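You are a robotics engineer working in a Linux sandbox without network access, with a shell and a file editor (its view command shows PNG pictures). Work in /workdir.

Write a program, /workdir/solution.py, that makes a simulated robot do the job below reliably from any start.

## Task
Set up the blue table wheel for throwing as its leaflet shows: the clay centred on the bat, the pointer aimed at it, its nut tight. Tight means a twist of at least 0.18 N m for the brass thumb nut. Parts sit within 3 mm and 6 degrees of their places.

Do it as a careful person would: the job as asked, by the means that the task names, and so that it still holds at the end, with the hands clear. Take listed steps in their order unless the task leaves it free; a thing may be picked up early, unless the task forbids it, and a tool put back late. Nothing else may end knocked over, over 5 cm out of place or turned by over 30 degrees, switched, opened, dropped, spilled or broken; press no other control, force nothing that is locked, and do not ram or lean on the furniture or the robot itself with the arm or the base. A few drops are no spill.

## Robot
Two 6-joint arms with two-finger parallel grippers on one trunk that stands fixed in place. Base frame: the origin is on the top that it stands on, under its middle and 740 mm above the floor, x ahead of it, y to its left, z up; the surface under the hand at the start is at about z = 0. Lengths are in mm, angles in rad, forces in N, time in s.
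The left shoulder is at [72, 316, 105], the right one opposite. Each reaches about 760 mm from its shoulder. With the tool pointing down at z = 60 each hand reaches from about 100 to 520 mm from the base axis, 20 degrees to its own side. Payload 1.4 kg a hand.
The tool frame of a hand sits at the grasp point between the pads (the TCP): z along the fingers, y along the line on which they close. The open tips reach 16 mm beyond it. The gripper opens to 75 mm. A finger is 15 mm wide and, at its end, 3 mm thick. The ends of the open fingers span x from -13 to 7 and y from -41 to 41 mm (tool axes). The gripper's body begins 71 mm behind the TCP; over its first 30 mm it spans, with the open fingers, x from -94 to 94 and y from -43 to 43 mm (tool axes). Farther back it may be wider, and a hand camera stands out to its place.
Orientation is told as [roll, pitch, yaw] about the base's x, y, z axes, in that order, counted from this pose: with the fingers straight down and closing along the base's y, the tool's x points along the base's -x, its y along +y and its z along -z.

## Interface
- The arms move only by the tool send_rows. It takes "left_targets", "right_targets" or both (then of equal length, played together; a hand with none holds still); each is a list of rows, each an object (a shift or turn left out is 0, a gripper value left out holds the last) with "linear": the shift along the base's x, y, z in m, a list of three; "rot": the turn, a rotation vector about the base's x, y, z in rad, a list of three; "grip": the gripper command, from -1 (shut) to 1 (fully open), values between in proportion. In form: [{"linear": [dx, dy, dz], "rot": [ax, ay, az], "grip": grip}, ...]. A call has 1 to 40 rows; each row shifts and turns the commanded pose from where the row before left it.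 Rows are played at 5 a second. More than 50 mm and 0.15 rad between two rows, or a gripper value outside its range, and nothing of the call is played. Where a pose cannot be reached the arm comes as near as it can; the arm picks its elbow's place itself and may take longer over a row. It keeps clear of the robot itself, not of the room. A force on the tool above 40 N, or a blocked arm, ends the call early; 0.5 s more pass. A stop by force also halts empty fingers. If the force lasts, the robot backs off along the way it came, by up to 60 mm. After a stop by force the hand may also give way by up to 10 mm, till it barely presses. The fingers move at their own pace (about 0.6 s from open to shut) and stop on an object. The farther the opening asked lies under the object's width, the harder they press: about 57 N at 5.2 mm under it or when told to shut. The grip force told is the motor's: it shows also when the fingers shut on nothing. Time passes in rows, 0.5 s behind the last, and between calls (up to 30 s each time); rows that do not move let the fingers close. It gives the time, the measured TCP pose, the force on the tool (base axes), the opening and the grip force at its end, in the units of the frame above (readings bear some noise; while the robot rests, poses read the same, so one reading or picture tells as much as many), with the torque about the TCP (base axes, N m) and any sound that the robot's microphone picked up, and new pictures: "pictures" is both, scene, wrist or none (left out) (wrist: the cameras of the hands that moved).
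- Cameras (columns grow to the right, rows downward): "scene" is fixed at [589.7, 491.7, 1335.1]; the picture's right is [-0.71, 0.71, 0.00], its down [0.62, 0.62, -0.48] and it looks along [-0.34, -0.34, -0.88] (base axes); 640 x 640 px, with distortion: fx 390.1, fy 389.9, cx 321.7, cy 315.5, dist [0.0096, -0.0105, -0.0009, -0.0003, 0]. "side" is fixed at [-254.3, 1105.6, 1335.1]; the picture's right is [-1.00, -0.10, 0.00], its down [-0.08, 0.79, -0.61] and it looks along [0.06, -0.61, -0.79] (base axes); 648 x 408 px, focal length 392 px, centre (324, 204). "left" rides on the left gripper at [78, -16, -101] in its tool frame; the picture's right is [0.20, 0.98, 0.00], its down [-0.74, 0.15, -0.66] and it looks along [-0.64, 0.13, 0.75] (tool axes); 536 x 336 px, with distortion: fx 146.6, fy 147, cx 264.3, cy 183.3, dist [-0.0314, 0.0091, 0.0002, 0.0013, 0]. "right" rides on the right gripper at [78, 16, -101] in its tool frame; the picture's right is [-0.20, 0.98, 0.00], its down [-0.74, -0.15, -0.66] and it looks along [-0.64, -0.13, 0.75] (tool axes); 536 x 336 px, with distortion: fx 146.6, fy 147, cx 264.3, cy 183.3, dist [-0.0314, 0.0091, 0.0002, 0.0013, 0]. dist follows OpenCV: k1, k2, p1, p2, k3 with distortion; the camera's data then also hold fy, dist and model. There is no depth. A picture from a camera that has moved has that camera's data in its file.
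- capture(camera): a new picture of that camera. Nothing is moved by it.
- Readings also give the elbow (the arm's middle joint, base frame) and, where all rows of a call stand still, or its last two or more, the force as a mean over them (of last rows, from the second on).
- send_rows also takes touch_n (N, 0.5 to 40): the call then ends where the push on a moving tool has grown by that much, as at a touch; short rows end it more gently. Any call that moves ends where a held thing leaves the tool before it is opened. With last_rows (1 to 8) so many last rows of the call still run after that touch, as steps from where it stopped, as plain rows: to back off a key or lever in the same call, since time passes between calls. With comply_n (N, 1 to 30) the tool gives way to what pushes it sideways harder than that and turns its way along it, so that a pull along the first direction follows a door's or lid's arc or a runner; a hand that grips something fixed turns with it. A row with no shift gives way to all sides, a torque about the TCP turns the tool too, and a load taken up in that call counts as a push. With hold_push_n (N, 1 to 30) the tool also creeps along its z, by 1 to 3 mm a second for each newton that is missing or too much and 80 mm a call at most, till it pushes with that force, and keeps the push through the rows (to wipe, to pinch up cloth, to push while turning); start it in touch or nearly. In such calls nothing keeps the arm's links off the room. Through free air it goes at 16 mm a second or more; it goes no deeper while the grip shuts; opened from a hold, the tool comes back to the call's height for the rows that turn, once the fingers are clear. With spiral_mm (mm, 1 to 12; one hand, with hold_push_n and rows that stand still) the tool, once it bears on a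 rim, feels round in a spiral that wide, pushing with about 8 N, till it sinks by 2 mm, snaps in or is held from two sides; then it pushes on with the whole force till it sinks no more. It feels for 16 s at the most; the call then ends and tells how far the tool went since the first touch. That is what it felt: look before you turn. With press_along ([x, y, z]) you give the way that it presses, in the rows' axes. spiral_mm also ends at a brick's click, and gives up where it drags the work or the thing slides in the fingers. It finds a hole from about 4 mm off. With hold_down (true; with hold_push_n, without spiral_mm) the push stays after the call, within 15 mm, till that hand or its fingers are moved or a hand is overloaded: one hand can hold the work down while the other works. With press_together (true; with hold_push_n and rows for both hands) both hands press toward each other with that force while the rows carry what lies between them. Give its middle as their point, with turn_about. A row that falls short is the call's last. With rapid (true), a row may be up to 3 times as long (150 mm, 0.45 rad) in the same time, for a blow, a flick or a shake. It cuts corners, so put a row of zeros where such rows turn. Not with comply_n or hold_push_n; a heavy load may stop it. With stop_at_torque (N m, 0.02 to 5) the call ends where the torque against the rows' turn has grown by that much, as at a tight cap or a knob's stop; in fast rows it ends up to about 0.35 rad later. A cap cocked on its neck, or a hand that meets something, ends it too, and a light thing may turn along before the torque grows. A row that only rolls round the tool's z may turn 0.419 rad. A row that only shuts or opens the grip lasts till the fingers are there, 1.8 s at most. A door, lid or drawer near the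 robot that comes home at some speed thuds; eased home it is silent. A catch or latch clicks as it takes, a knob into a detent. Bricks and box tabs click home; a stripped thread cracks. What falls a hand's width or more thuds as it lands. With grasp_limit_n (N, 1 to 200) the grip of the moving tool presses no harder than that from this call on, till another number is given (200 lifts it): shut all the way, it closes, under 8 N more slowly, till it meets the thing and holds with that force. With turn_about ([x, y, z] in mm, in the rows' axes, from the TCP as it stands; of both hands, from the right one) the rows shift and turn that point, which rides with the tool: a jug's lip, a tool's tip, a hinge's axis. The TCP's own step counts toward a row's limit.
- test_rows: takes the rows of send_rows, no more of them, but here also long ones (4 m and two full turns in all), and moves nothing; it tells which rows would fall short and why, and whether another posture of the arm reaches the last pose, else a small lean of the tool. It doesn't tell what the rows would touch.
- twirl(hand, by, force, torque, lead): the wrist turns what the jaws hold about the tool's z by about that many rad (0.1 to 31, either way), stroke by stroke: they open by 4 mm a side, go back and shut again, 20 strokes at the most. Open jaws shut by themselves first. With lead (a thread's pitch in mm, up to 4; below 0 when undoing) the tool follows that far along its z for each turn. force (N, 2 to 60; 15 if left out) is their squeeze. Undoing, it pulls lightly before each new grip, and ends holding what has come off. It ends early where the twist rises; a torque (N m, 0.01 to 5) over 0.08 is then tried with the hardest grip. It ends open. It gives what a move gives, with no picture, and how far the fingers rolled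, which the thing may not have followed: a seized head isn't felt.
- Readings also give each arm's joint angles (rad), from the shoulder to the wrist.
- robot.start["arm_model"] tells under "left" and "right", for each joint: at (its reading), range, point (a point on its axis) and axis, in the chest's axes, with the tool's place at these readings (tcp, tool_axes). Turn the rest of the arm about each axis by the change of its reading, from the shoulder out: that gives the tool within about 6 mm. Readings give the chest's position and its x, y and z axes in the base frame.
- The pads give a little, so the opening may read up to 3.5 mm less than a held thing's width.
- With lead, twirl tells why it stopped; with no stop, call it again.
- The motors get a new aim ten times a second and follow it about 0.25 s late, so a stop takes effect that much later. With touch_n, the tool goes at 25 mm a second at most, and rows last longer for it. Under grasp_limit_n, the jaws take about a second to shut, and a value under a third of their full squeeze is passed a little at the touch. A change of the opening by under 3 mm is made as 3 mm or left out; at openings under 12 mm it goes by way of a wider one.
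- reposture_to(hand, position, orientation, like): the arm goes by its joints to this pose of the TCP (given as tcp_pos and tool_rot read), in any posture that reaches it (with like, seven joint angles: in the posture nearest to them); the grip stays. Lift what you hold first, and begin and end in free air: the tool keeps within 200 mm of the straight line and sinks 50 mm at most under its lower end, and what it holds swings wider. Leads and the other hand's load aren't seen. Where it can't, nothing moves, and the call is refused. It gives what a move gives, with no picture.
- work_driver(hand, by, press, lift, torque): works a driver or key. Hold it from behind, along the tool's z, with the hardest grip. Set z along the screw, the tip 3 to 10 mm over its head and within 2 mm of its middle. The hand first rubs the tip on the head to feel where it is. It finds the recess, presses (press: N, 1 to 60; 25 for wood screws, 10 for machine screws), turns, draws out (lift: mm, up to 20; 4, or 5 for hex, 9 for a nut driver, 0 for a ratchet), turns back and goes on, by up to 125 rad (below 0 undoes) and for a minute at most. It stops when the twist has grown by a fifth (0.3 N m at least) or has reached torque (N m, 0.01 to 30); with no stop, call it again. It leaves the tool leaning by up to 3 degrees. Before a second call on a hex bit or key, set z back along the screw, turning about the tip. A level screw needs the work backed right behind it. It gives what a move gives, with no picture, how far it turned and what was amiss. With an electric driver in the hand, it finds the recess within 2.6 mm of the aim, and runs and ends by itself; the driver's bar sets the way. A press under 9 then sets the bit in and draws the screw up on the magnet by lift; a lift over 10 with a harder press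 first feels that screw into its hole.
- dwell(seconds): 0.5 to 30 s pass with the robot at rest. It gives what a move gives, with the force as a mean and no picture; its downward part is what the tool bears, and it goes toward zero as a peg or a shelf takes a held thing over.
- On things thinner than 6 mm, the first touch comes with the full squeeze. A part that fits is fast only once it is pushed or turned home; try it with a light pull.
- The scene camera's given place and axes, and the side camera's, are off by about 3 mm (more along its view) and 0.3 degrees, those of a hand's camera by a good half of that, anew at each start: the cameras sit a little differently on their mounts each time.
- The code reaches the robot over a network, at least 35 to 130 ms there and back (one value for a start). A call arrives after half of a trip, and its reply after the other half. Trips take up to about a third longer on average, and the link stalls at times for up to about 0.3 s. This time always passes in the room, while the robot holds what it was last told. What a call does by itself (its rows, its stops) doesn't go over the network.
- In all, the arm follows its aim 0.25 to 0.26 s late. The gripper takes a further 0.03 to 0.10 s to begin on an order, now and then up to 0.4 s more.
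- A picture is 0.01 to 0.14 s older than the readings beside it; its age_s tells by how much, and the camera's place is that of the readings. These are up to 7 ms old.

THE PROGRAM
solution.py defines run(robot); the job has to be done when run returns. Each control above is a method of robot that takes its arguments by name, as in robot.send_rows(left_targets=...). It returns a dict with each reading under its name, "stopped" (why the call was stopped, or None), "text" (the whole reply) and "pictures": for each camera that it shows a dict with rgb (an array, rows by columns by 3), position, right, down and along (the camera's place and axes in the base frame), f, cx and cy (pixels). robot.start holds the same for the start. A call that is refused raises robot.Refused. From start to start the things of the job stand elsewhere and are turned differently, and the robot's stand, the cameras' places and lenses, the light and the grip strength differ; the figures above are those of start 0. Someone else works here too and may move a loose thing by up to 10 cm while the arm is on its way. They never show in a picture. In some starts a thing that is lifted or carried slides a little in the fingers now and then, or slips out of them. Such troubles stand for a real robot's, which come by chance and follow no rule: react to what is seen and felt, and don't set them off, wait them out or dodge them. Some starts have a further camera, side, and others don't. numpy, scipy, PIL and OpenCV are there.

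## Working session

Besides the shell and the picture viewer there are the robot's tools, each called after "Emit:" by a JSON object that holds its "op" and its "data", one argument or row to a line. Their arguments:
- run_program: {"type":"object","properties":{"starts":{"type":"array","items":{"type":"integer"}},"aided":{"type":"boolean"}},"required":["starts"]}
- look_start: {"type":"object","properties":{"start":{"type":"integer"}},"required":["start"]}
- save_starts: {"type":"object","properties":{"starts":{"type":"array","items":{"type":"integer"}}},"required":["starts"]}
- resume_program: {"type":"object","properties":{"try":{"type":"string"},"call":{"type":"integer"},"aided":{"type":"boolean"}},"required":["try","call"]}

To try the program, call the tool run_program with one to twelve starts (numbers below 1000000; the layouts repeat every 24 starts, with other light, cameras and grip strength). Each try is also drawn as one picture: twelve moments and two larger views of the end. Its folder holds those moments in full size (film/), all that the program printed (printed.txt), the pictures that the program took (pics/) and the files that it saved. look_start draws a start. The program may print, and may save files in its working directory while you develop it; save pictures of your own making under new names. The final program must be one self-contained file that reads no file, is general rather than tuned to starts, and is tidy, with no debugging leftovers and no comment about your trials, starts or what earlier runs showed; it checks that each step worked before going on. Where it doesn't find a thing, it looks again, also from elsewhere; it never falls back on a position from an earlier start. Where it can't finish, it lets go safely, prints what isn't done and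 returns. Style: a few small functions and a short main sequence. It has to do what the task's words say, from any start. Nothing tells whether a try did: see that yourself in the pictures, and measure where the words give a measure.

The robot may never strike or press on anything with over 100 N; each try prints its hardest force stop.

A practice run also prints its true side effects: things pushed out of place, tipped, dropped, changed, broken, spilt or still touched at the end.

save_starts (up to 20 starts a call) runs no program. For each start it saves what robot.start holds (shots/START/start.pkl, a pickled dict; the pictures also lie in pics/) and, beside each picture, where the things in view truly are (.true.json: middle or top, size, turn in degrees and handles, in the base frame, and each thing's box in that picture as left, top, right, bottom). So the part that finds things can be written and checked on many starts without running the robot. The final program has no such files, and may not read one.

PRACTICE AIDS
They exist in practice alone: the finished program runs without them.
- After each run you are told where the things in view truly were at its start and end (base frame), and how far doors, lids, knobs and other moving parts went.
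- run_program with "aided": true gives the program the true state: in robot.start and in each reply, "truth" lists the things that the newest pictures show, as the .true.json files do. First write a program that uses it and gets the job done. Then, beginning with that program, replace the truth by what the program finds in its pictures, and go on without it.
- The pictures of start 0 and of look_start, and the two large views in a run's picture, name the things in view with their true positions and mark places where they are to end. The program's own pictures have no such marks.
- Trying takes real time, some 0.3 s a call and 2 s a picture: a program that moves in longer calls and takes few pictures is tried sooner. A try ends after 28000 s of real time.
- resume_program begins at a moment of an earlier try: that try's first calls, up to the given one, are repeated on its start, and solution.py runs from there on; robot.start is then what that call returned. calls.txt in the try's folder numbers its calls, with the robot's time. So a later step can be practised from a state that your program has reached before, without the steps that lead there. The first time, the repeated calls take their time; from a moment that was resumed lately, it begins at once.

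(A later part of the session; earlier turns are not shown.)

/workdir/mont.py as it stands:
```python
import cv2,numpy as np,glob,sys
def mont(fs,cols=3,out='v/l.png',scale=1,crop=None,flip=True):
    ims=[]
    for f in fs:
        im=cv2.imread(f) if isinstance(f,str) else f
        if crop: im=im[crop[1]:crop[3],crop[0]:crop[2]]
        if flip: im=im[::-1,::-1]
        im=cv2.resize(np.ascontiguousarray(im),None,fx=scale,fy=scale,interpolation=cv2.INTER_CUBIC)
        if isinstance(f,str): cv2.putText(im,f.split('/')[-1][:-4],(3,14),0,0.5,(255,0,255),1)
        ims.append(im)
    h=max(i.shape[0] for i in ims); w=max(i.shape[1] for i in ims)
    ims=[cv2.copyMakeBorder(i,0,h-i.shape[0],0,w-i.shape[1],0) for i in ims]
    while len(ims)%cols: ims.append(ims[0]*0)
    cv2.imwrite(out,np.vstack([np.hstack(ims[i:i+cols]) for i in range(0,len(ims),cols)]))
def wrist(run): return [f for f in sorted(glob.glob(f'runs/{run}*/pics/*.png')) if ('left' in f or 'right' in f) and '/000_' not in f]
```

View /workdir/v/l.png

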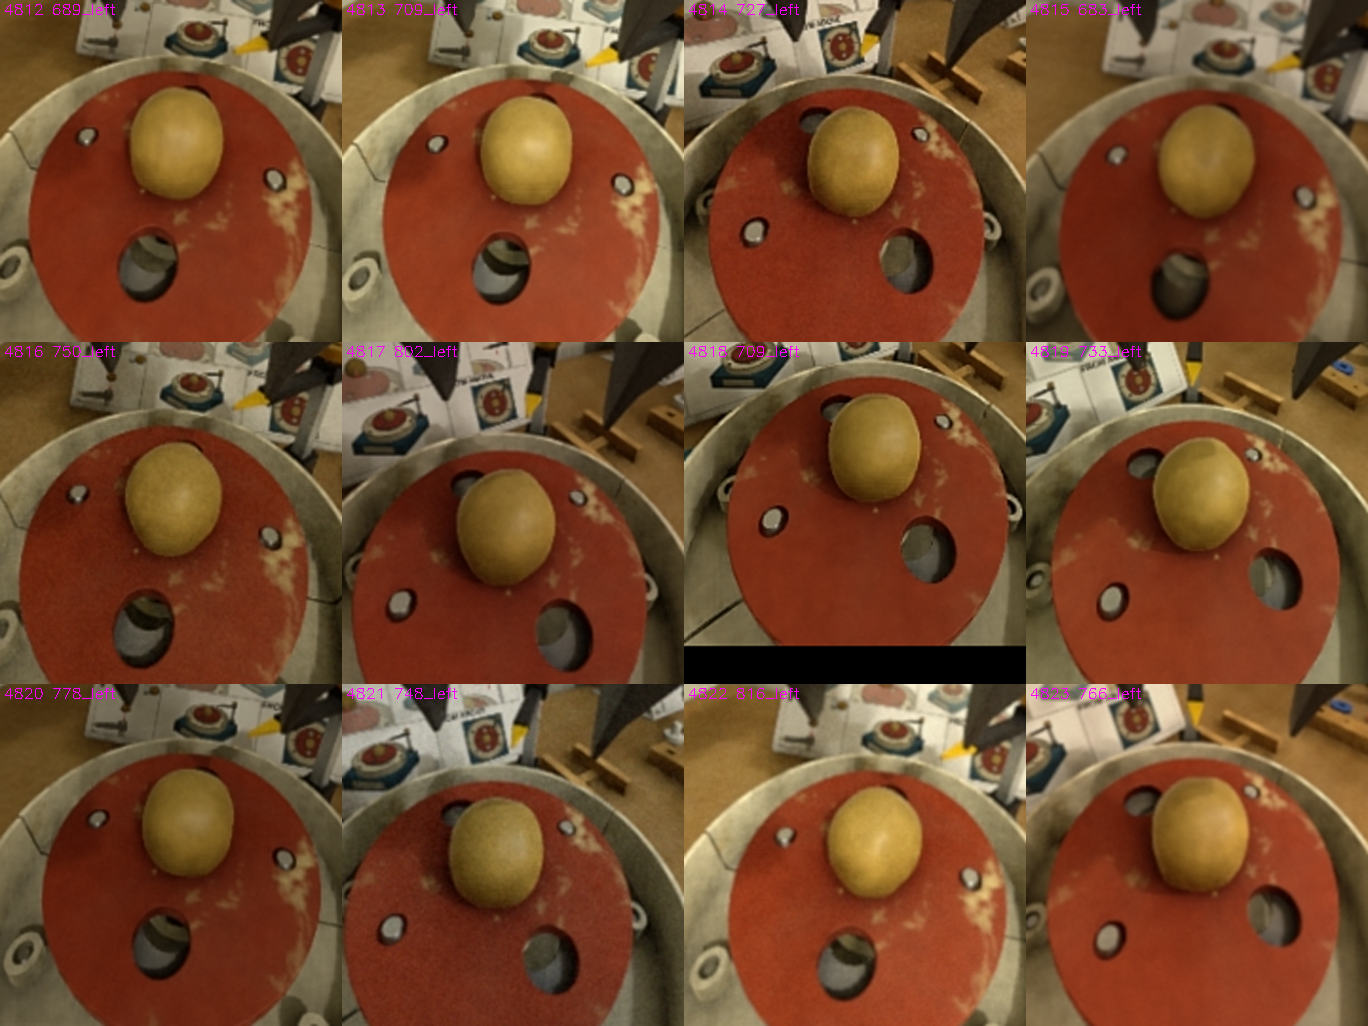

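Emit:
{"op": "run_program", "data": {
  "starts": [4824,4825,4826,4827,4828,4829,4830,4831,4832,4833,4834,4835],
  "aided": false
}}

```text
start 4824: the program ran to its end; ended at 1201 s after 674 calls; force stops 0; side effects: none; picture: runs/079_start4824/film.png
truly, at the start (base frame, mm): splash pan half middle [353.0, 448.0, 20.0], turned 0.0 degrees; splash pan half middle [371.0, 597.0, 20.0], turned -5.0 degrees; aluminium head middle [253.0, -2.0, 10.0], turned -90.0 degrees; small red bat middle [487.0, 1.0, 33.0], turned -95.0 degrees; stiff clay ball middle [177.0, -139.0, 22.0], turned -86.0 degrees; bat pin middle [353.0, -144.0, 29.0], turned -92.0 degrees; bat pin middle [398.0, -146.0, 29.0], turned -92.0 degrees; gauge post middle [448.0, -148.0, 72.0], turned -92.0 degrees; gauge pointer middle [557.0, 488.0, 8.0], turned -95.0 degrees; brass thumb nut middle [407.0, -208.0, 7.0], turned -108.0 degrees; banded barrel middle [360.0, -360.0, 37.0], turned -90.0 degrees; blue bar die middle [416.0, -270.0, 5.0], turned -90.0 degrees; red strap die middle [338.0, -270.0, 5.0], turned -90.0 degrees; clay slug middle [475.0, -355.0, 24.0], turned -90.0 degrees; white piston middle [495.0, -270.0, 19.0], turned -90.0 degrees; pin rack middle [403.0, -146.0, 15.0], turned -92.0 degrees
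truly, at the end (base frame, mm): splash pan half middle [319.0, 229.0, 86.0], turned 90.0 degrees; splash pan half middle [440.0, 231.0, 86.0], turned -90.0 degrees; aluminium head middle [380.0, 230.0, 104.0], turned -90.0 degrees; small red bat middle [381.0, 229.0, 119.0], turned -90.0 degrees; stiff clay ball middle [381.0, 229.0, 145.0], turned 8.0 degrees; bat pin middle [380.0, 171.0, 113.0], turned -90.0 degrees; gauge post middle [482.0, 128.0, 134.0], turned -43.0 degrees; gauge pointer middle [450.0, 160.0, 183.0], turned -45.0 degrees; brass thumb nut middle [482.0, 129.0, 198.0], turned -80.0 degrees; banded barrel middle [360.0, -360.0, 37.0], turned -90.0 degrees; die ring middle [265.0, -360.0, 7.0], turned -90.0 degrees; clay slug middle [475.0, -355.0, 24.0], turned -90.0 degrees; red strap die middle [338.0, -270.0, 5.0], turned -90.0 degrees; table wheel middle [380.0, 230.0, 56.0], turned -90.0 degrees; yellow coil die middle [260.0, -270.0, 5.0], turned -90.0 degrees; blue bar die middle [416.0, -270.0, 5.0], turned -90.0 degrees

start 4825: the program ran to its end; ended at 1643 s after 854 calls; force stops 0; side effects: none; picture: runs/079_start4825/film.png
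truly, at the start (base frame, mm): splash pan half middle [375.0, 437.0, 20.0], turned -1.0 degrees; splash pan half middle [373.0, 587.0, 20.0], turned -4.0 degrees; aluminium head middle [315.0, -14.0, 10.0], turned -92.0 degrees; small red bat middle [491.0, -3.0, 33.0], turned -92.0 degrees; stiff clay ball middle [221.0, -149.0, 22.0], turned -119.0 degrees; bat pin middle [362.0, -183.0, 29.0], turned -75.0 degrees; bat pin middle [405.0, -171.0, 29.0], turned -75.0 degrees; gauge post middle [453.0, -158.0, 72.0], turned -75.0 degrees; gauge pointer middle [538.0, 434.0, 8.0], turned -89.0 degrees; brass thumb nut middle [630.0, -73.0, 7.0], turned -105.0 degrees; table wheel middle [380.0, 230.0, 56.0], turned -90.0 degrees; banded barrel middle [360.0, -360.0, 37.0], turned -90.0 degrees; blue bar die middle [416.0, -270.0, 5.0], turned -90.0 degrees; red strap die middle [338.0, -270.0, 5.0], turned -90.0 degrees; clay slug middle [475.0, -355.0, 24.0], turned -90.0 degrees; white piston middle [495.0, -270.0, 19.0], turned -90.0 degrees
truly, at the end (base frame, mm): splash pan half middle [319.0, 229.0, 86.0], turned 90.0 degrees; splash pan half middle [441.0, 230.0, 86.0], turned -91.0 degrees; aluminium head middle [380.0, 230.0, 104.0], turned -89.0 degrees; small red bat middle [380.0, 230.0, 119.0], turned -88.0 degrees; stiff clay ball middle [380.0, 230.0, 145.0], turned -27.0 degrees; bat pin middle [382.0, 173.0, 113.0], turned -60.0 degrees; gauge post middle [482.0, 129.0, 134.0], turned -43.0 degrees; gauge pointer middle [450.0, 161.0, 183.0], turned -45.0 degrees; brass thumb nut middle [481.0, 129.0, 198.0], turned 62.0 degrees; banded barrel middle [360.0, -360.0, 37.0], turned -90.0 degrees; die ring middle [265.0, -360.0, 7.0], turned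 -90.0 degrees; clay slug middle [475.0, -355.0, 24.0], turned -90.0 degrees; red strap die middle [338.0, -270.0, 5.0], turned -90.0 degrees; table wheel middle [380.0, 230.0, 56.0], turned -90.0 degrees; yellow coil die middle [260.0, -270.0, 5.0], turned -90.0 degrees; blue bar die middle [416.0, -270.0, 5.0], turned -90.0 degrees

start 4826: the program ran to its end; ended at 1375 s after 739 calls; force stops 0; side effects: none; picture: runs/079_start4826/film.png
truly, at the start (base frame, mm): splash pan half middle [326.0, 354.0, 20.0], turned -1.0 degrees; splash pan half middle [376.0, 508.0, 20.0], turned 0.0 degrees; aluminium head middle [251.0, -102.0, 10.0], turned -82.0 degrees; small red bat middle [496.0, -98.0, 33.0], turned -89.0 degrees; stiff clay ball middle [274.0, -276.0, 22.0], turned -61.0 degrees; bat pin middle [363.0, -255.0, 29.0], turned -83.0 degrees; bat pin middle [408.0, -249.0, 29.0], turned -83.0 degrees; gauge post middle [458.0, -243.0, 72.0], turned -83.0 degrees; gauge pointer middle [493.0, 351.0, 8.0], turned -90.0 degrees; brass thumb nut middle [552.0, -217.0, 7.0], turned -70.0 degrees; pin rack middle [413.0, -249.0, 15.0], turned -83.0 degrees; blue bar die middle [416.0, -370.0, 5.0], turned -90.0 degrees; red strap die middle [338.0, -370.0, 5.0], turned -90.0 degrees; white piston middle [495.0, -370.0, 19.0], turned -90.0 degrees; banded barrel middle [360.0, -460.0, 37.0], turned -90.0 degrees; table wheel middle [380.0, 130.0, 56.0], turned -90.0 degrees
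truly, at the end (base frame, mm): splash pan half middle [319.0, 129.0, 86.0], turned 90.0 degrees; splash pan half middle [440.0, 131.0, 86.0], turned -90.0 degrees; aluminium head middle [380.0, 130.0, 104.0], turned -90.0 degrees; small red bat middle [379.0, 131.0, 119.0], turned -90.0 degrees; stiff clay ball middle [379.0, 131.0, 145.0], turned -59.0 degrees; bat pin middle [380.0, 73.0, 113.0], turned -86.0 degrees; gauge post middle [482.0, 29.0, 134.0], turned -43.0 degrees; gauge pointer middle [450.0, 60.0, 183.0], turned -45.0 degrees; brass thumb nut middle [481.0, 29.0, 198.0], turned -122.0 degrees; banded barrel middle [360.0, -460.0, 37.0], turned -90.0 degrees; red strap die middle [338.0, -370.0, 5.0], turned -90.0 degrees; die ring middle [265.0, -460.0, 7.0], turned -90.0 degrees; yellow coil die middle [260.0, -370.0, 5.0], turned -90.0 degrees; blue bar die middle [416.0, -370.0, 5.0], turned -90.0 degrees; clay slug middle [475.0, -455.0, 24.0], turned -90.0 degrees; white piston middle [495.0, -370.0, 19.0], turned -90.0 degrees

start 4827: the program ran to its end; ended at 1280 s after 703 calls; force stops 0; side effects: none; picture: runs/079_start4827/film.png
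truly, at the start (base frame, mm): splash pan half middle [333.0, 362.0, 20.0], turned 0.0 degrees; splash pan half middle [380.0, 499.0, 20.0], turned 0.0 degrees; aluminium head middle [285.0, -93.0, 10.0], turned -84.0 degrees; small red bat middle [498.0, -102.0, 33.0], turned -90.0 degrees; stiff clay ball middle [193.0, -249.0, 22.0], turned -77.0 degrees; bat pin middle [351.0, -238.0, 29.0], turned -82.0 degrees; bat pin middle [396.0, -232.0, 29.0], turned -82.0 degrees; gauge post middle [445.0, -225.0, 72.0], turned -82.0 degrees; gauge pointer middle [545.0, 324.0, 8.0], turned -90.0 degrees; brass thumb nut middle [587.0, -234.0, 7.0], turned -84.0 degrees; pin rack middle [401.0, -231.0, 15.0], turned -82.0 degrees; blue bar die middle [416.0, -370.0, 5.0], turned -90.0 degrees; red strap die middle [338.0, -370.0, 5.0], turned -90.0 degrees; white piston middle [495.0, -370.0, 19.0], turned -90.0 degrees; table wheel middle [380.0, 130.0, 56.0], turned -90.0 degrees; banded barrel middle [360.0, -460.0, 37.0], turned -90.0 degrees
truly, at the end (base frame, mm): splash pan half middle [319.0, 130.0, 86.0], turned 90.0 degrees; splash pan half middle [440.0, 131.0, 86.0], turned -90.0 degrees; aluminium head middle [380.0, 130.0, 104.0], turned -89.0 degrees; small red bat middle [379.0, 131.0, 119.0], turned -89.0 degrees; stiff clay ball middle [380.0, 130.0, 145.0], turned -72.0 degrees; bat pin middle [381.0, 72.0, 113.0], turned -59.0 degrees; gauge post middle [481.0, 29.0, 134.0], turned -44.0 degrees; gauge pointer middle [449.0, 60.0, 183.0], turned -45.0 degrees; brass thumb nut middle [480.0, 30.0, 198.0], turned -103.0 degrees; banded barrel middle [360.0, -460.0, 37.0], turned -90.0 degrees; red strap die middle [338.0, -370.0, 5.0], turned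 -90.0 degrees; die ring middle [265.0, -460.0, 7.0], turned -90.0 degrees; yellow coil die middle [260.0, -370.0, 5.0], turned -90.0 degrees; blue bar die middle [416.0, -370.0, 5.0], turned -90.0 degrees; clay slug middle [475.0, -455.0, 24.0], turned -90.0 degrees; white piston middle [495.0, -370.0, 19.0], turned -90.0 degrees

start 4828: the program ran to its end; ended at 1398 s after 796 calls; force stops 0; side effects: none; picture: runs/079_start4828/film.png
truly, at the start (base frame, mm): splash pan half middle [327.0, 449.0, 20.0], turned 1.0 degrees; splash pan half middle [378.0, 606.0, 20.0], turned 0.0 degrees; aluminium head middle [236.0, -6.0, 10.0], turned -87.0 degrees; small red bat middle [489.0, -3.0, 33.0], turned -90.0 degrees; stiff clay ball middle [165.0, -147.0, 22.0], turned -82.0 degrees; bat pin middle [339.0, -138.0, 29.0], turned -100.0 degrees; bat pin middle [384.0, -146.0, 29.0], turned -100.0 degrees; gauge post middle [433.0, -154.0, 72.0], turned -100.0 degrees; gauge pointer middle [544.0, 421.0, 8.0], turned -76.0 degrees; brass thumb nut middle [645.0, -67.0, 7.0], turned -91.0 degrees; table wheel middle [380.0, 230.0, 56.0], turned -90.0 degrees; banded barrel middle [360.0, -360.0, 37.0], turned -90.0 degrees; blue bar die middle [416.0, -270.0, 5.0], turned -90.0 degrees; red strap die middle [338.0, -270.0, 5.0], turned -90.0 degrees; clay slug middle [475.0, -355.0, 24.0], turned -90.0 degrees; white piston middle [495.0, -270.0, 19.0], turned -90.0 degrees
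truly, at the end (base frame, mm): splash pan half middle [319.0, 230.0, 86.0], turned 90.0 degrees; splash pan half middle [441.0, 231.0, 86.0], turned -90.0 degrees; aluminium head middle [380.0, 230.0, 104.0], turned -90.0 degrees; small red bat middle [380.0, 230.0, 119.0], turned -90.0 degrees; stiff clay ball middle [379.0, 230.0, 145.0], turned -14.0 degrees; bat pin middle [381.0, 172.0, 113.0], turned -91.0 degrees; gauge post middle [482.0, 128.0, 134.0], turned -48.0 degrees; gauge pointer middle [450.0, 160.0, 183.0], turned -45.0 degrees; brass thumb nut middle [482.0, 128.0, 198.0], turned -168.0 degrees; banded barrel middle [360.0, -360.0, 37.0], turned -90.0 degrees; die ring middle [265.0, -360.0, 7.0], turned -90.0 degrees; clay slug middle [475.0, -355.0, 24.0], turned -90.0 degrees; red strap die middle [338.0, -270.0, 5.0], turned -90.0 degrees; table wheel middle [380.0, 230.0, 56.0], turned -90.0 degrees; yellow coil die middle [260.0, -270.0, 5.0], turned -90.0 degrees; blue bar die middle [416.0, -270.0, 5.0], turned -90.0 degrees

start 4829: the program ran to its end; ended at 1303 s after 723 calls; force stops 0; side effects: none; picture: runs/079_start4829/film.png
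truly, at the start (base frame, mm): splash pan half middle [391.0, 334.0, 20.0], turned -1.0 degrees; splash pan half middle [384.0, 488.0, 20.0], turned 3.0 degrees; aluminium head middle [282.0, -92.0, 10.0], turned -94.0 degrees; small red bat middle [495.0, -101.0, 33.0], turned -86.0 degrees; stiff clay ball middle [145.0, -181.0, 22.0], turned -106.0 degrees; bat pin middle [338.0, -233.0, 29.0], turned -95.0 degrees; bat pin middle [383.0, -237.0, 29.0], turned -95.0 degrees; gauge post middle [433.0, -241.0, 72.0], turned -95.0 degrees; gauge pointer middle [568.0, 395.0, 8.0], turned -90.0 degrees; brass thumb nut middle [646.0, -128.0, 7.0], turned -81.0 degrees; pin rack middle [388.0, -237.0, 15.0], turned -95.0 degrees; blue bar die middle [416.0, -370.0, 5.0], turned -90.0 degrees; red strap die middle [338.0, -370.0, 5.0], turned -90.0 degrees; white piston middle [495.0, -370.0, 19.0], turned -90.0 degrees; banded barrel middle [360.0, -460.0, 37.0], turned -90.0 degrees; table wheel middle [380.0, 130.0, 56.0], turned -90.0 degrees
truly, at the end (base frame, mm): splash pan half middle [319.0, 130.0, 86.0], turned 91.0 degrees; splash pan half middle [442.0, 130.0, 86.0], turned -90.0 degrees; aluminium head middle [380.0, 130.0, 104.0], turned -91.0 degrees; small red bat middle [381.0, 130.0, 119.0], turned -91.0 degrees; stiff clay ball middle [380.0, 129.0, 145.0], turned -71.0 degrees; bat pin middle [380.0, 72.0, 113.0], turned -60.0 degrees; gauge post middle [482.0, 28.0, 134.0], turned -44.0 degrees; gauge pointer middle [450.0, 60.0, 183.0], turned -45.0 degrees; brass thumb nut middle [482.0, 29.0, 198.0], turned -117.0 degrees; banded barrel middle [360.0, -460.0, 37.0], turned -90.0 degrees; red strap die middle [338.0, -370.0, 5.0], turned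 -90.0 degrees; die ring middle [265.0, -460.0, 7.0], turned -90.0 degrees; yellow coil die middle [260.0, -370.0, 5.0], turned -90.0 degrees; blue bar die middle [416.0, -370.0, 5.0], turned -90.0 degrees; clay slug middle [475.0, -455.0, 24.0], turned -90.0 degrees; white piston middle [495.0, -370.0, 19.0], turned -90.0 degrees

start 4830: the program ran to its end; ended at 1340 s after 747 calls; force stops 0; side effects: none; picture: runs/079_start4830/film.png
truly, at the start (base frame, mm): splash pan half middle [363.0, 348.0, 20.0], turned 1.0 degrees; splash pan half middle [365.0, 500.0, 20.0], turned 3.0 degrees; aluminium head middle [280.0, -113.0, 10.0], turned -91.0 degrees; small red bat middle [490.0, -113.0, 33.0], turned -85.0 degrees; stiff clay ball middle [235.0, -239.0, 22.0], turned -78.0 degrees; bat pin middle [352.0, -249.0, 29.0], turned -107.0 degrees; bat pin middle [395.0, -261.0, 29.0], turned -107.0 degrees; gauge post middle [443.0, -276.0, 72.0], turned -107.0 degrees; gauge pointer middle [557.0, 417.0, 8.0], turned -122.0 degrees; brass thumb nut middle [629.0, -205.0, 7.0], turned -101.0 degrees; pin rack middle [400.0, -263.0, 15.0], turned -107.0 degrees; blue bar die middle [416.0, -370.0, 5.0], turned -90.0 degrees; red strap die middle [338.0, -370.0, 5.0], turned -90.0 degrees; white piston middle [495.0, -370.0, 19.0], turned -90.0 degrees; table wheel middle [380.0, 130.0, 56.0], turned -90.0 degrees; banded barrel middle [360.0, -460.0, 37.0], turned -90.0 degrees
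truly, at the end (base frame, mm): splash pan half middle [318.0, 131.0, 86.0], turned 90.0 degrees; splash pan half middle [440.0, 131.0, 86.0], turned -90.0 degrees; aluminium head middle [380.0, 130.0, 104.0], turned -91.0 degrees; small red bat middle [380.0, 131.0, 119.0], turned -91.0 degrees; stiff clay ball middle [380.0, 131.0, 145.0], turned -78.0 degrees; bat pin middle [379.0, 73.0, 113.0], turned -62.0 degrees; gauge post middle [482.0, 29.0, 134.0], turned -45.0 degrees; gauge pointer middle [451.0, 59.0, 183.0], turned -45.0 degrees; brass thumb nut middle [482.0, 29.0, 198.0], turned -92.0 degrees; banded barrel middle [360.0, -460.0, 37.0], turned -90.0 degrees; red strap die middle [338.0, -370.0, 5.0], turned -90.0 degrees; die ring middle [265.0, -460.0, 7.0], turned -90.0 degrees; yellow coil die middle [260.0, -370.0, 5.0], turned -90.0 degrees; blue bar die middle [416.0, -370.0, 5.0], turned -90.0 degrees; clay slug middle [475.0, -455.0, 24.0], turned -90.0 degrees; pin rack middle [400.0, -263.0, 15.0], turned -107.0 degrees

start 4831: the program ran to its end; ended at 1287 s after 712 calls; force stops 0; side effects: none; picture: runs/079_start4831/film.png
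truly, at the start (base frame, mm): splash pan half middle [389.0, 347.0, 20.0], turned -4.0 degrees; splash pan half middle [341.0, 501.0, 20.0], turned 2.0 degrees; aluminium head middle [246.0, -104.0, 10.0], turned -97.0 degrees; small red bat middle [492.0, -110.0, 33.0], turned -94.0 degrees; stiff clay ball middle [253.0, -280.0, 22.0], turned -117.0 degrees; bat pin middle [357.0, -248.0, 29.0], turned -118.0 degrees; bat pin middle [397.0, -269.0, 29.0], turned -118.0 degrees; gauge post middle [441.0, -293.0, 72.0], turned -118.0 degrees; gauge pointer middle [547.0, 415.0, 8.0], turned -94.0 degrees; brass thumb nut middle [557.0, -244.0, 7.0], turned -121.0 degrees; pin rack middle [402.0, -272.0, 15.0], turned -118.0 degrees; blue bar die middle [416.0, -370.0, 5.0], turned -90.0 degrees; red strap die middle [338.0, -370.0, 5.0], turned -90.0 degrees; white piston middle [495.0, -370.0, 19.0], turned -90.0 degrees; banded barrel middle [360.0, -460.0, 37.0], turned -90.0 degrees; table wheel middle [380.0, 130.0, 56.0], turned -90.0 degrees
truly, at the end (base frame, mm): splash pan half middle [319.0, 129.0, 86.0], turned 90.0 degrees; splash pan half middle [440.0, 131.0, 86.0], turned -90.0 degrees; aluminium head middle [380.0, 130.0, 104.0], turned -90.0 degrees; small red bat middle [379.0, 131.0, 119.0], turned -90.0 degrees; stiff clay ball middle [378.0, 131.0, 145.0], turned -105.0 degrees; bat pin middle [380.0, 73.0, 113.0], turned -75.0 degrees; gauge post middle [481.0, 28.0, 134.0], turned -46.0 degrees; gauge pointer middle [450.0, 60.0, 183.0], turned -45.0 degrees; brass thumb nut middle [481.0, 29.0, 198.0], turned -103.0 degrees; banded barrel middle [360.0, -460.0, 37.0], turned -90.0 degrees; red strap die middle [338.0, -370.0,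 5.0], turned -90.0 degrees; die ring middle [265.0, -460.0, 7.0], turned -90.0 degrees; yellow coil die middle [260.0, -370.0, 5.0], turned -90.0 degrees; blue bar die middle [416.0, -370.0, 5.0], turned -90.0 degrees; clay slug middle [475.0, -455.0, 24.0], turned -90.0 degrees; pin rack middle [402.0, -272.0, 15.0], turned -118.0 degrees

start 4832: the program ran to its end; ended at 1286 s after 662 calls; force stops 0; side effects: none; picture: runs/079_start4832/film.png
truly, at the start (base frame, mm): splash pan half middle [392.0, 347.0, 20.0], turned 1.0 degrees; splash pan half middle [380.0, 499.0, 20.0], turned 0.0 degrees; aluminium head middle [293.0, -98.0, 10.0], turned -80.0 degrees; small red bat middle [495.0, -104.0, 33.0], turned -90.0 degrees; stiff clay ball middle [205.0, -241.0, 22.0], turned -107.0 degrees; bat pin middle [370.0, -266.0, 29.0], turned -98.0 degrees; bat pin middle [414.0, -272.0, 29.0], turned -98.0 degrees; gauge post middle [464.0, -279.0, 72.0], turned -98.0 degrees; gauge pointer middle [555.0, 346.0, 8.0], turned -95.0 degrees; brass thumb nut middle [537.0, -260.0, 7.0], turned -62.0 degrees; pin rack middle [419.0, -272.0, 15.0], turned -98.0 degrees; blue bar die middle [416.0, -370.0, 5.0], turned -90.0 degrees; red strap die middle [338.0, -370.0, 5.0], turned -90.0 degrees; white piston middle [495.0, -370.0, 19.0], turned -90.0 degrees; banded barrel middle [360.0, -460.0, 37.0], turned -90.0 degrees; table wheel middle [380.0, 130.0, 56.0], turned -90.0 degrees
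truly, at the end (base frame, mm): splash pan half middle [318.0, 129.0, 86.0], turned 90.0 degrees; splash pan half middle [440.0, 131.0, 86.0], turned -90.0 degrees; aluminium head middle [380.0, 130.0, 104.0], turned -91.0 degrees; small red bat middle [380.0, 131.0, 119.0], turned -91.0 degrees; stiff clay ball middle [380.0, 131.0, 145.0], turned 7.0 degrees; bat pin middle [379.0, 73.0, 113.0], turned -61.0 degrees; gauge post middle [482.0, 29.0, 134.0], turned -47.0 degrees; gauge pointer middle [449.0, 60.0, 183.0], turned -44.0 degrees; brass thumb nut middle [481.0, 29.0, 198.0], turned -50.0 degrees; banded barrel middle [360.0, -460.0, 37.0], turned -90.0 degrees; red strap die middle [338.0, -370.0, 5.0], turned -90.0 degrees; die ring middle [265.0, -460.0, 7.0], turned -90.0 degrees; yellow coil die middle [260.0, -370.0, 5.0], turned -90.0 degrees; blue bar die middle [416.0, -370.0, 5.0], turned -90.0 degrees; clay slug middle [475.0, -455.0, 24.0], turned -90.0 degrees; pin rack middle [419.0, -273.0, 15.0], turned -98.0 degrees

start 4833: the program ran to its end; ended at 1243 s after 660 calls; force stops 0; side effects: none; picture: runs/079_start4833/film.png
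truly, at the start (base frame, mm): splash pan half middle [334.0, 455.0, 20.0], turned 0.0 degrees; splash pan half middle [380.0, 599.0, 20.0], turned 0.0 degrees; aluminium head middle [290.0, -19.0, 10.0], turned -89.0 degrees; small red bat middle [488.0, 1.0, 33.0], turned -95.0 degrees; stiff clay ball middle [186.0, -160.0, 22.0], turned -78.0 degrees; bat pin middle [351.0, -148.0, 29.0], turned -97.0 degrees; bat pin middle [396.0, -154.0, 29.0], turned -97.0 degrees; gauge post middle [445.0, -160.0, 72.0], turned -97.0 degrees; gauge pointer middle [522.0, 447.0, 8.0], turned -85.0 degrees; brass thumb nut middle [630.0, -73.0, 7.0], turned -93.0 degrees; banded barrel middle [360.0, -360.0, 37.0], turned -90.0 degrees; blue bar die middle [416.0, -270.0, 5.0], turned -90.0 degrees; red strap die middle [338.0, -270.0, 5.0], turned -90.0 degrees; clay slug middle [475.0, -355.0, 24.0], turned -90.0 degrees; white piston middle [495.0, -270.0, 19.0], turned -90.0 degrees; pin rack middle [400.0, -154.0, 15.0], turned -97.0 degrees
truly, at the end (base frame, mm): splash pan half middle [319.0, 230.0, 86.0], turned 90.0 degrees; splash pan half middle [441.0, 231.0, 86.0], turned -90.0 degrees; aluminium head middle [380.0, 230.0, 104.0], turned -89.0 degrees; small red bat middle [381.0, 229.0, 119.0], turned -90.0 degrees; stiff clay ball middle [381.0, 229.0, 145.0], turned 5.0 degrees; bat pin middle [381.0, 171.0, 113.0], turned -90.0 degrees; gauge post middle [481.0, 128.0, 134.0], turned -45.0 degrees; gauge pointer middle [450.0, 160.0, 183.0], turned -46.0 degrees; brass thumb nut middle [481.0, 129.0, 198.0], turned -167.0 degrees; banded barrel middle [360.0, -360.0, 37.0], turned -90.0 degrees; die ring middle [265.0, -360.0, 7.0], turned -90.0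 degrees; clay slug middle [475.0, -355.0, 24.0], turned -90.0 degrees; red strap die middle [338.0, -270.0, 5.0], turned -90.0 degrees; table wheel middle [380.0, 230.0, 56.0], turned -90.0 degrees; yellow coil die middle [260.0, -270.0, 5.0], turned -90.0 degrees; blue bar die middle [416.0, -270.0, 5.0], turned -90.0 degrees

start 4834: the program ran to its end; ended at 1177 s after 627 calls; force stops 0; side effects: none; picture: runs/079_start4834/film.png
truly, at the start (base frame, mm): splash pan half middle [311.0, 441.0, 20.0], turned 4.0 degrees; splash pan half middle [343.0, 593.0, 20.0], turned 3.0 degrees; aluminium head middle [261.0, 6.0, 10.0], turned -90.0 degrees; small red bat middle [486.0, 9.0, 33.0], turned -90.0 degrees; stiff clay ball middle [232.0, -165.0, 22.0], turned -87.0 degrees; bat pin middle [356.0, -148.0, 29.0], turned -103.0 degrees; bat pin middle [400.0, -158.0, 29.0], turned -103.0 degrees; gauge post middle [448.0, -169.0, 72.0], turned -103.0 degrees; gauge pointer middle [487.0, 434.0, 8.0], turned -68.0 degrees; brass thumb nut middle [526.0, -176.0, 7.0], turned -117.0 degrees; banded barrel middle [360.0, -360.0, 37.0], turned -90.0 degrees; blue bar die middle [416.0, -270.0, 5.0], turned -90.0 degrees; red strap die middle [338.0, -270.0, 5.0], turned -90.0 degrees; clay slug middle [475.0, -355.0, 24.0], turned -90.0 degrees; white piston middle [495.0, -270.0, 19.0], turned -90.0 degrees; pin rack middle [405.0, -159.0, 15.0], turned -103.0 degrees
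truly, at the end (base frame, mm): splash pan half middle [319.0, 229.0, 86.0], turned 90.0 degrees; splash pan half middle [441.0, 230.0, 86.0], turned -89.0 degrees; aluminium head middle [381.0, 230.0, 104.0], turned -90.0 degrees; small red bat middle [380.0, 231.0, 119.0], turned -90.0 degrees; stiff clay ball middle [380.0, 231.0, 145.0], turned -20.0 degrees; bat pin middle [380.0, 173.0, 113.0], turned -90.0 degrees; gauge post middle [482.0, 129.0, 134.0], turned -44.0 degrees; gauge pointer middle [450.0, 160.0, 183.0], turned -45.0 degrees; brass thumb nut middle [481.0, 129.0, 198.0], turned -91.0 degrees; banded barrel middle [360.0, -360.0, 37.0], turned -90.0 degrees; die ring middle [265.0, -360.0, 7.0], turned -90.0 degrees; clay slug middle [475.0, -355.0, 24.0], turned -90.0 degrees; table wheel middle [380.0, 230.0, 56.0], turned -90.0 degrees; red strap die middle [338.0, -270.0, 5.0], turned -90.0 degrees; yellow coil die middle [260.0, -270.0, 5.0], turned -90.0 degrees; blue bar die middle [416.0, -270.0, 5.0], turned -90.0 degrees

start 4835: the program ran to its end; ended at 1264 s after 684 calls; force stops 0; side effects: none; picture: runs/079_start4835/film.png
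truly, at the start (base frame, mm): splash pan half middle [332.0, 439.0, 20.0], turned 2.0 degrees; splash pan half middle [370.0, 592.0, 20.0], turned -5.0 degrees; aluminium head middle [317.0, -14.0, 10.0], turned -89.0 degrees; small red bat middle [494.0, 3.0, 33.0], turned -90.0 degrees; stiff clay ball middle [274.0, -164.0, 22.0], turned -65.0 degrees; bat pin middle [353.0, -145.0, 29.0], turned -99.0 degrees; bat pin middle [398.0, -152.0, 29.0], turned -99.0 degrees; gauge post middle [447.0, -160.0, 72.0], turned -99.0 degrees; gauge pointer middle [509.0, 434.0, 8.0], turned -113.0 degrees; brass thumb nut middle [575.0, -156.0, 7.0], turned -67.0 degrees; banded barrel middle [360.0, -360.0, 37.0], turned -90.0 degrees; blue bar die middle [416.0, -270.0, 5.0], turned -90.0 degrees; red strap die middle [338.0, -270.0, 5.0], turned -90.0 degrees; clay slug middle [475.0, -355.0, 24.0], turned -90.0 degrees; white piston middle [495.0, -270.0, 19.0], turned -90.0 degrees; pin rack middle [403.0, -153.0, 15.0], turned -99.0 degrees
truly, at the end (base frame, mm): splash pan half middle [319.0, 229.0, 86.0], turned 91.0 degrees; splash pan half middle [441.0, 231.0, 86.0], turned -90.0 degrees; aluminium head middle [380.0, 230.0, 104.0], turned -89.0 degrees; small red bat middle [380.0, 230.0, 119.0], turned -89.0 degrees; stiff clay ball middle [380.0, 230.0, 145.0], turned -22.0 degrees; bat pin middle [381.0, 173.0, 113.0], turned -93.0 degrees; gauge post middle [482.0, 128.0, 134.0], turned -47.0 degrees; gauge pointer middle [450.0, 160.0, 183.0], turned -45.0 degrees; brass thumb nut middle [481.0, 128.0, 198.0], turned -144.0 degrees; banded barrel middle [360.0, -360.0, 37.0], turned -90.0 degrees; die ring middle [265.0, -360.0, 7.0], turned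 -90.0 degrees; clay slug middle [475.0, -355.0, 24.0], turned -90.0 degrees; table wheel middle [380.0, 230.0, 56.0], turned -90.0 degrees; red strap die middle [338.0, -270.0, 5.0], turned -90.0 degrees; yellow coil die middle [260.0, -270.0, 5.0], turned -90.0 degrees; blue bar die middle [416.0, -270.0, 5.0], turned -90.0 degrees
```

```bash
cd /workdir && cat runs/079_*/printed.txt | wc -c && python endpins.py 079 && cmp solution.py final_v4.py && cmp solution.py runs/079_start4835/solution.py && echo same && grep -nE "#" solution.py | cut -c1-170; grep -niE "truth|trial|start [0-9]|debug" solution.py
```

```text
0
same
36:# ---------------------------------------------------------------------- poses
104:# --------------------------------------------------------------------- shapes
266:# ----------------------------------------------------------------- kinematics
348:# ----------------------------------------------------------------- the filter
447:# --------------------------------------------------------------------- vision
449:SEEN = 0.35   # the least share of a thing's edges that must be found in a picture
450:THERE = 0.45  # the share that shows it to be still in its place
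451:FOUND = 0.51  # and to be in a new one; a large thing needs more
452:SWELL = 1.0   # by how many pixels blur may move an outline
488:    fit: float      # the share of the edges in sight that were found
489:    support: float  # how many these are
617:            # Blur makes a thing look stouter or slimmer, which must not be taken for its distance.
623:        # Errors that many edges share set a floor under what one picture can tell.
672:# ------------------------------------------------------------------- the arms
675:# Joint offsets, sag for each N m, play, and the shift and turn of the arm's foot and of its tool.
952:# ------------------------------------------------------------ finding the parts
955:# What stands round the wheel and must be left alone: its leaflet, the next counter with its stock, the other kit.
975:    level: float          # the height of its outline over its origin
976:    headings: np.ndarray  # those that look different
977:    feet: tuple = (0,)    # the heights at which it may lie
1186:# --------------------------------------------------------------------- grasps
1201:    tool: np.ndarray   # in the part's frame
1202:    askew: np.ndarray  # the same before the fingers have lined the part up
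1203:    point: np.ndarray  # between the pads
1206:    lie: np.ndarray    # how the part rests when it is taken so
1209:# The ways in which a part may rest on a level face.
1219:SPOTS = (0, 220), (-100, -235), (-40, -215), (-30, 290), (-80, 215), (-50, 380)  # from the wheel's middle
1240:    gap: float       # from each open finger to the part
1241:    force: float     # the most that it is squeezed with
1243:    symmetry: int    # how many turns about its axis look the same
1244:    sink: float      # how far it goes down onto its seat
1245:    waits: tuple = (UPRIGHT,)  # how it may be put down between two grasps
1404:# ------------------------------------------------------------------- handling
1406:HOME = 2.3    # a part that is this near the bottom of its seat is in
1407:RUN_OUT = 22  # room for the post to slide down in the fingers on its way
1409:# How far short of its seat and aside a part lands, try by try. As it presses, the soft wrist slides it ahead.
1411:# Where the hands look from: the side, the arm's heading in degrees and how far it leans out.
1746:        if fit < (FOUND if self.base and part.name != 'pin' else SEEN):  # a pin hardly stands out from the head
1854:# -------------------------------------------------------------------- the nut
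1857:NUT_SEAT = 125.5  # over the post's foot
1858:NUT_START = pose((NUT_SEAT + 6) * Z)  # where its thread takes
1861:STOOD_UP = np.array([0.3, 0.3, 0.3, 0.008, 0.008, 0.06])  # how near to upright a stroke leaves the post
1862:TIGHT = 0.33  # N m as read, which leaves 0.18 N m beyond the joints' friction
2003:# --------------------------------------------------------------------- the job
1084:        trial = moves + chance.normal(size=moves.shape) * [0, 0, 0, lean, lean, 0]
1085:        turned = points @ np.float32(Rotation.from_rotvec(-trial[:, 3:]).as_matrix())
1086:        i, j = [np.int32((turned[..., k] + trial[:, k:k + 1] + middle[k] - plane(0)[0, 0, k]) / GRID + 0.5)
1088:        trial[:, 2] = (relief[i, j] - turned[..., 2]).max(1)
1089:        moves = np.where(trial[:, 2:3] < moves[:, 2:3], trial, moves)
```

View /workdir/v/l.png

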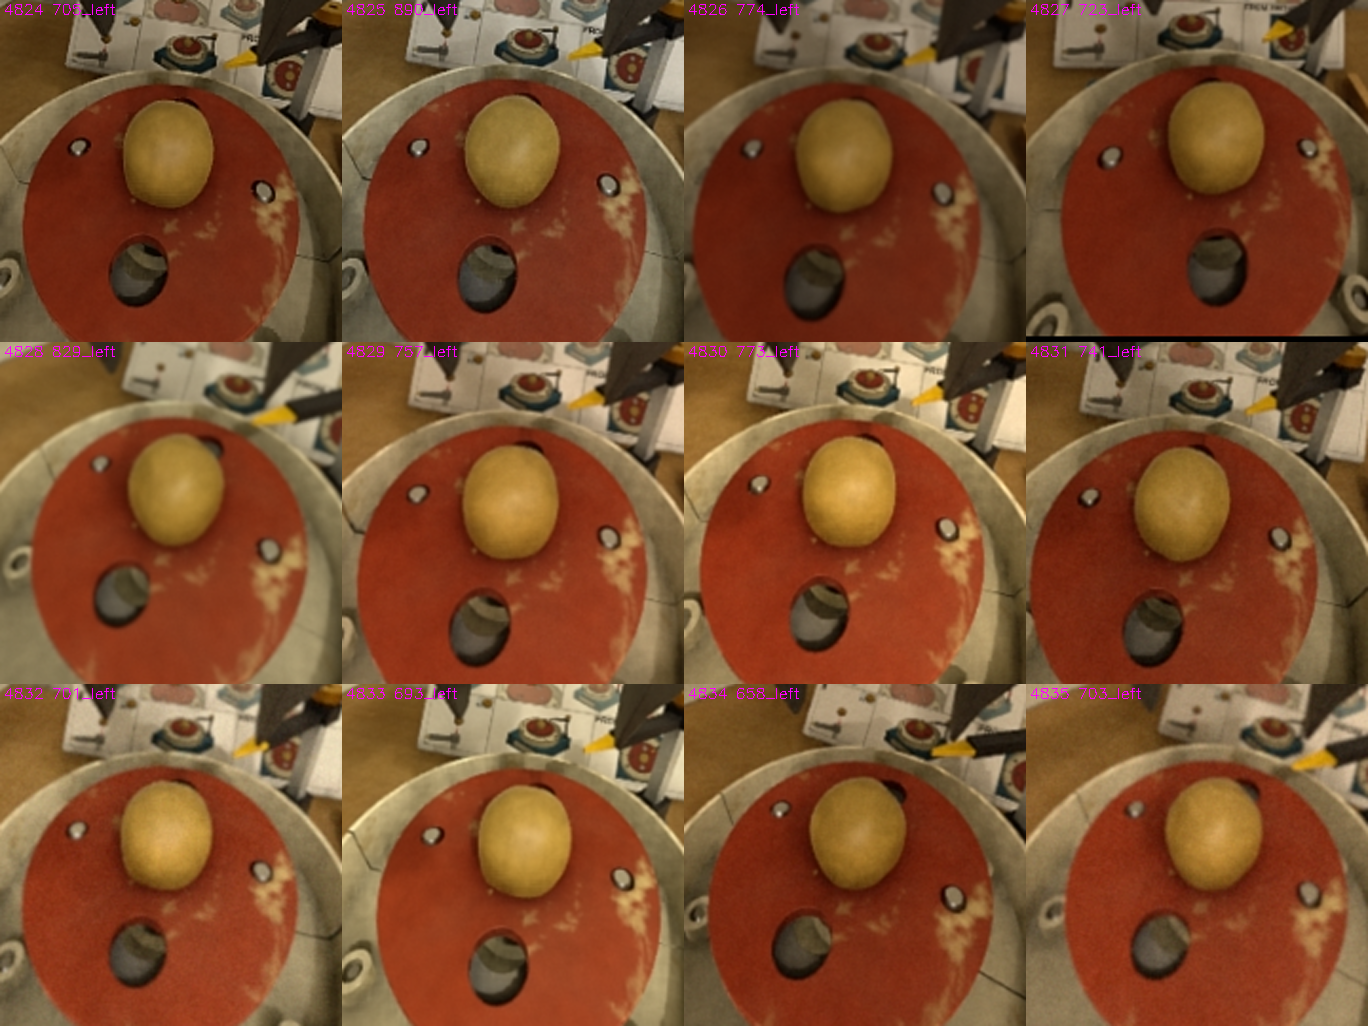

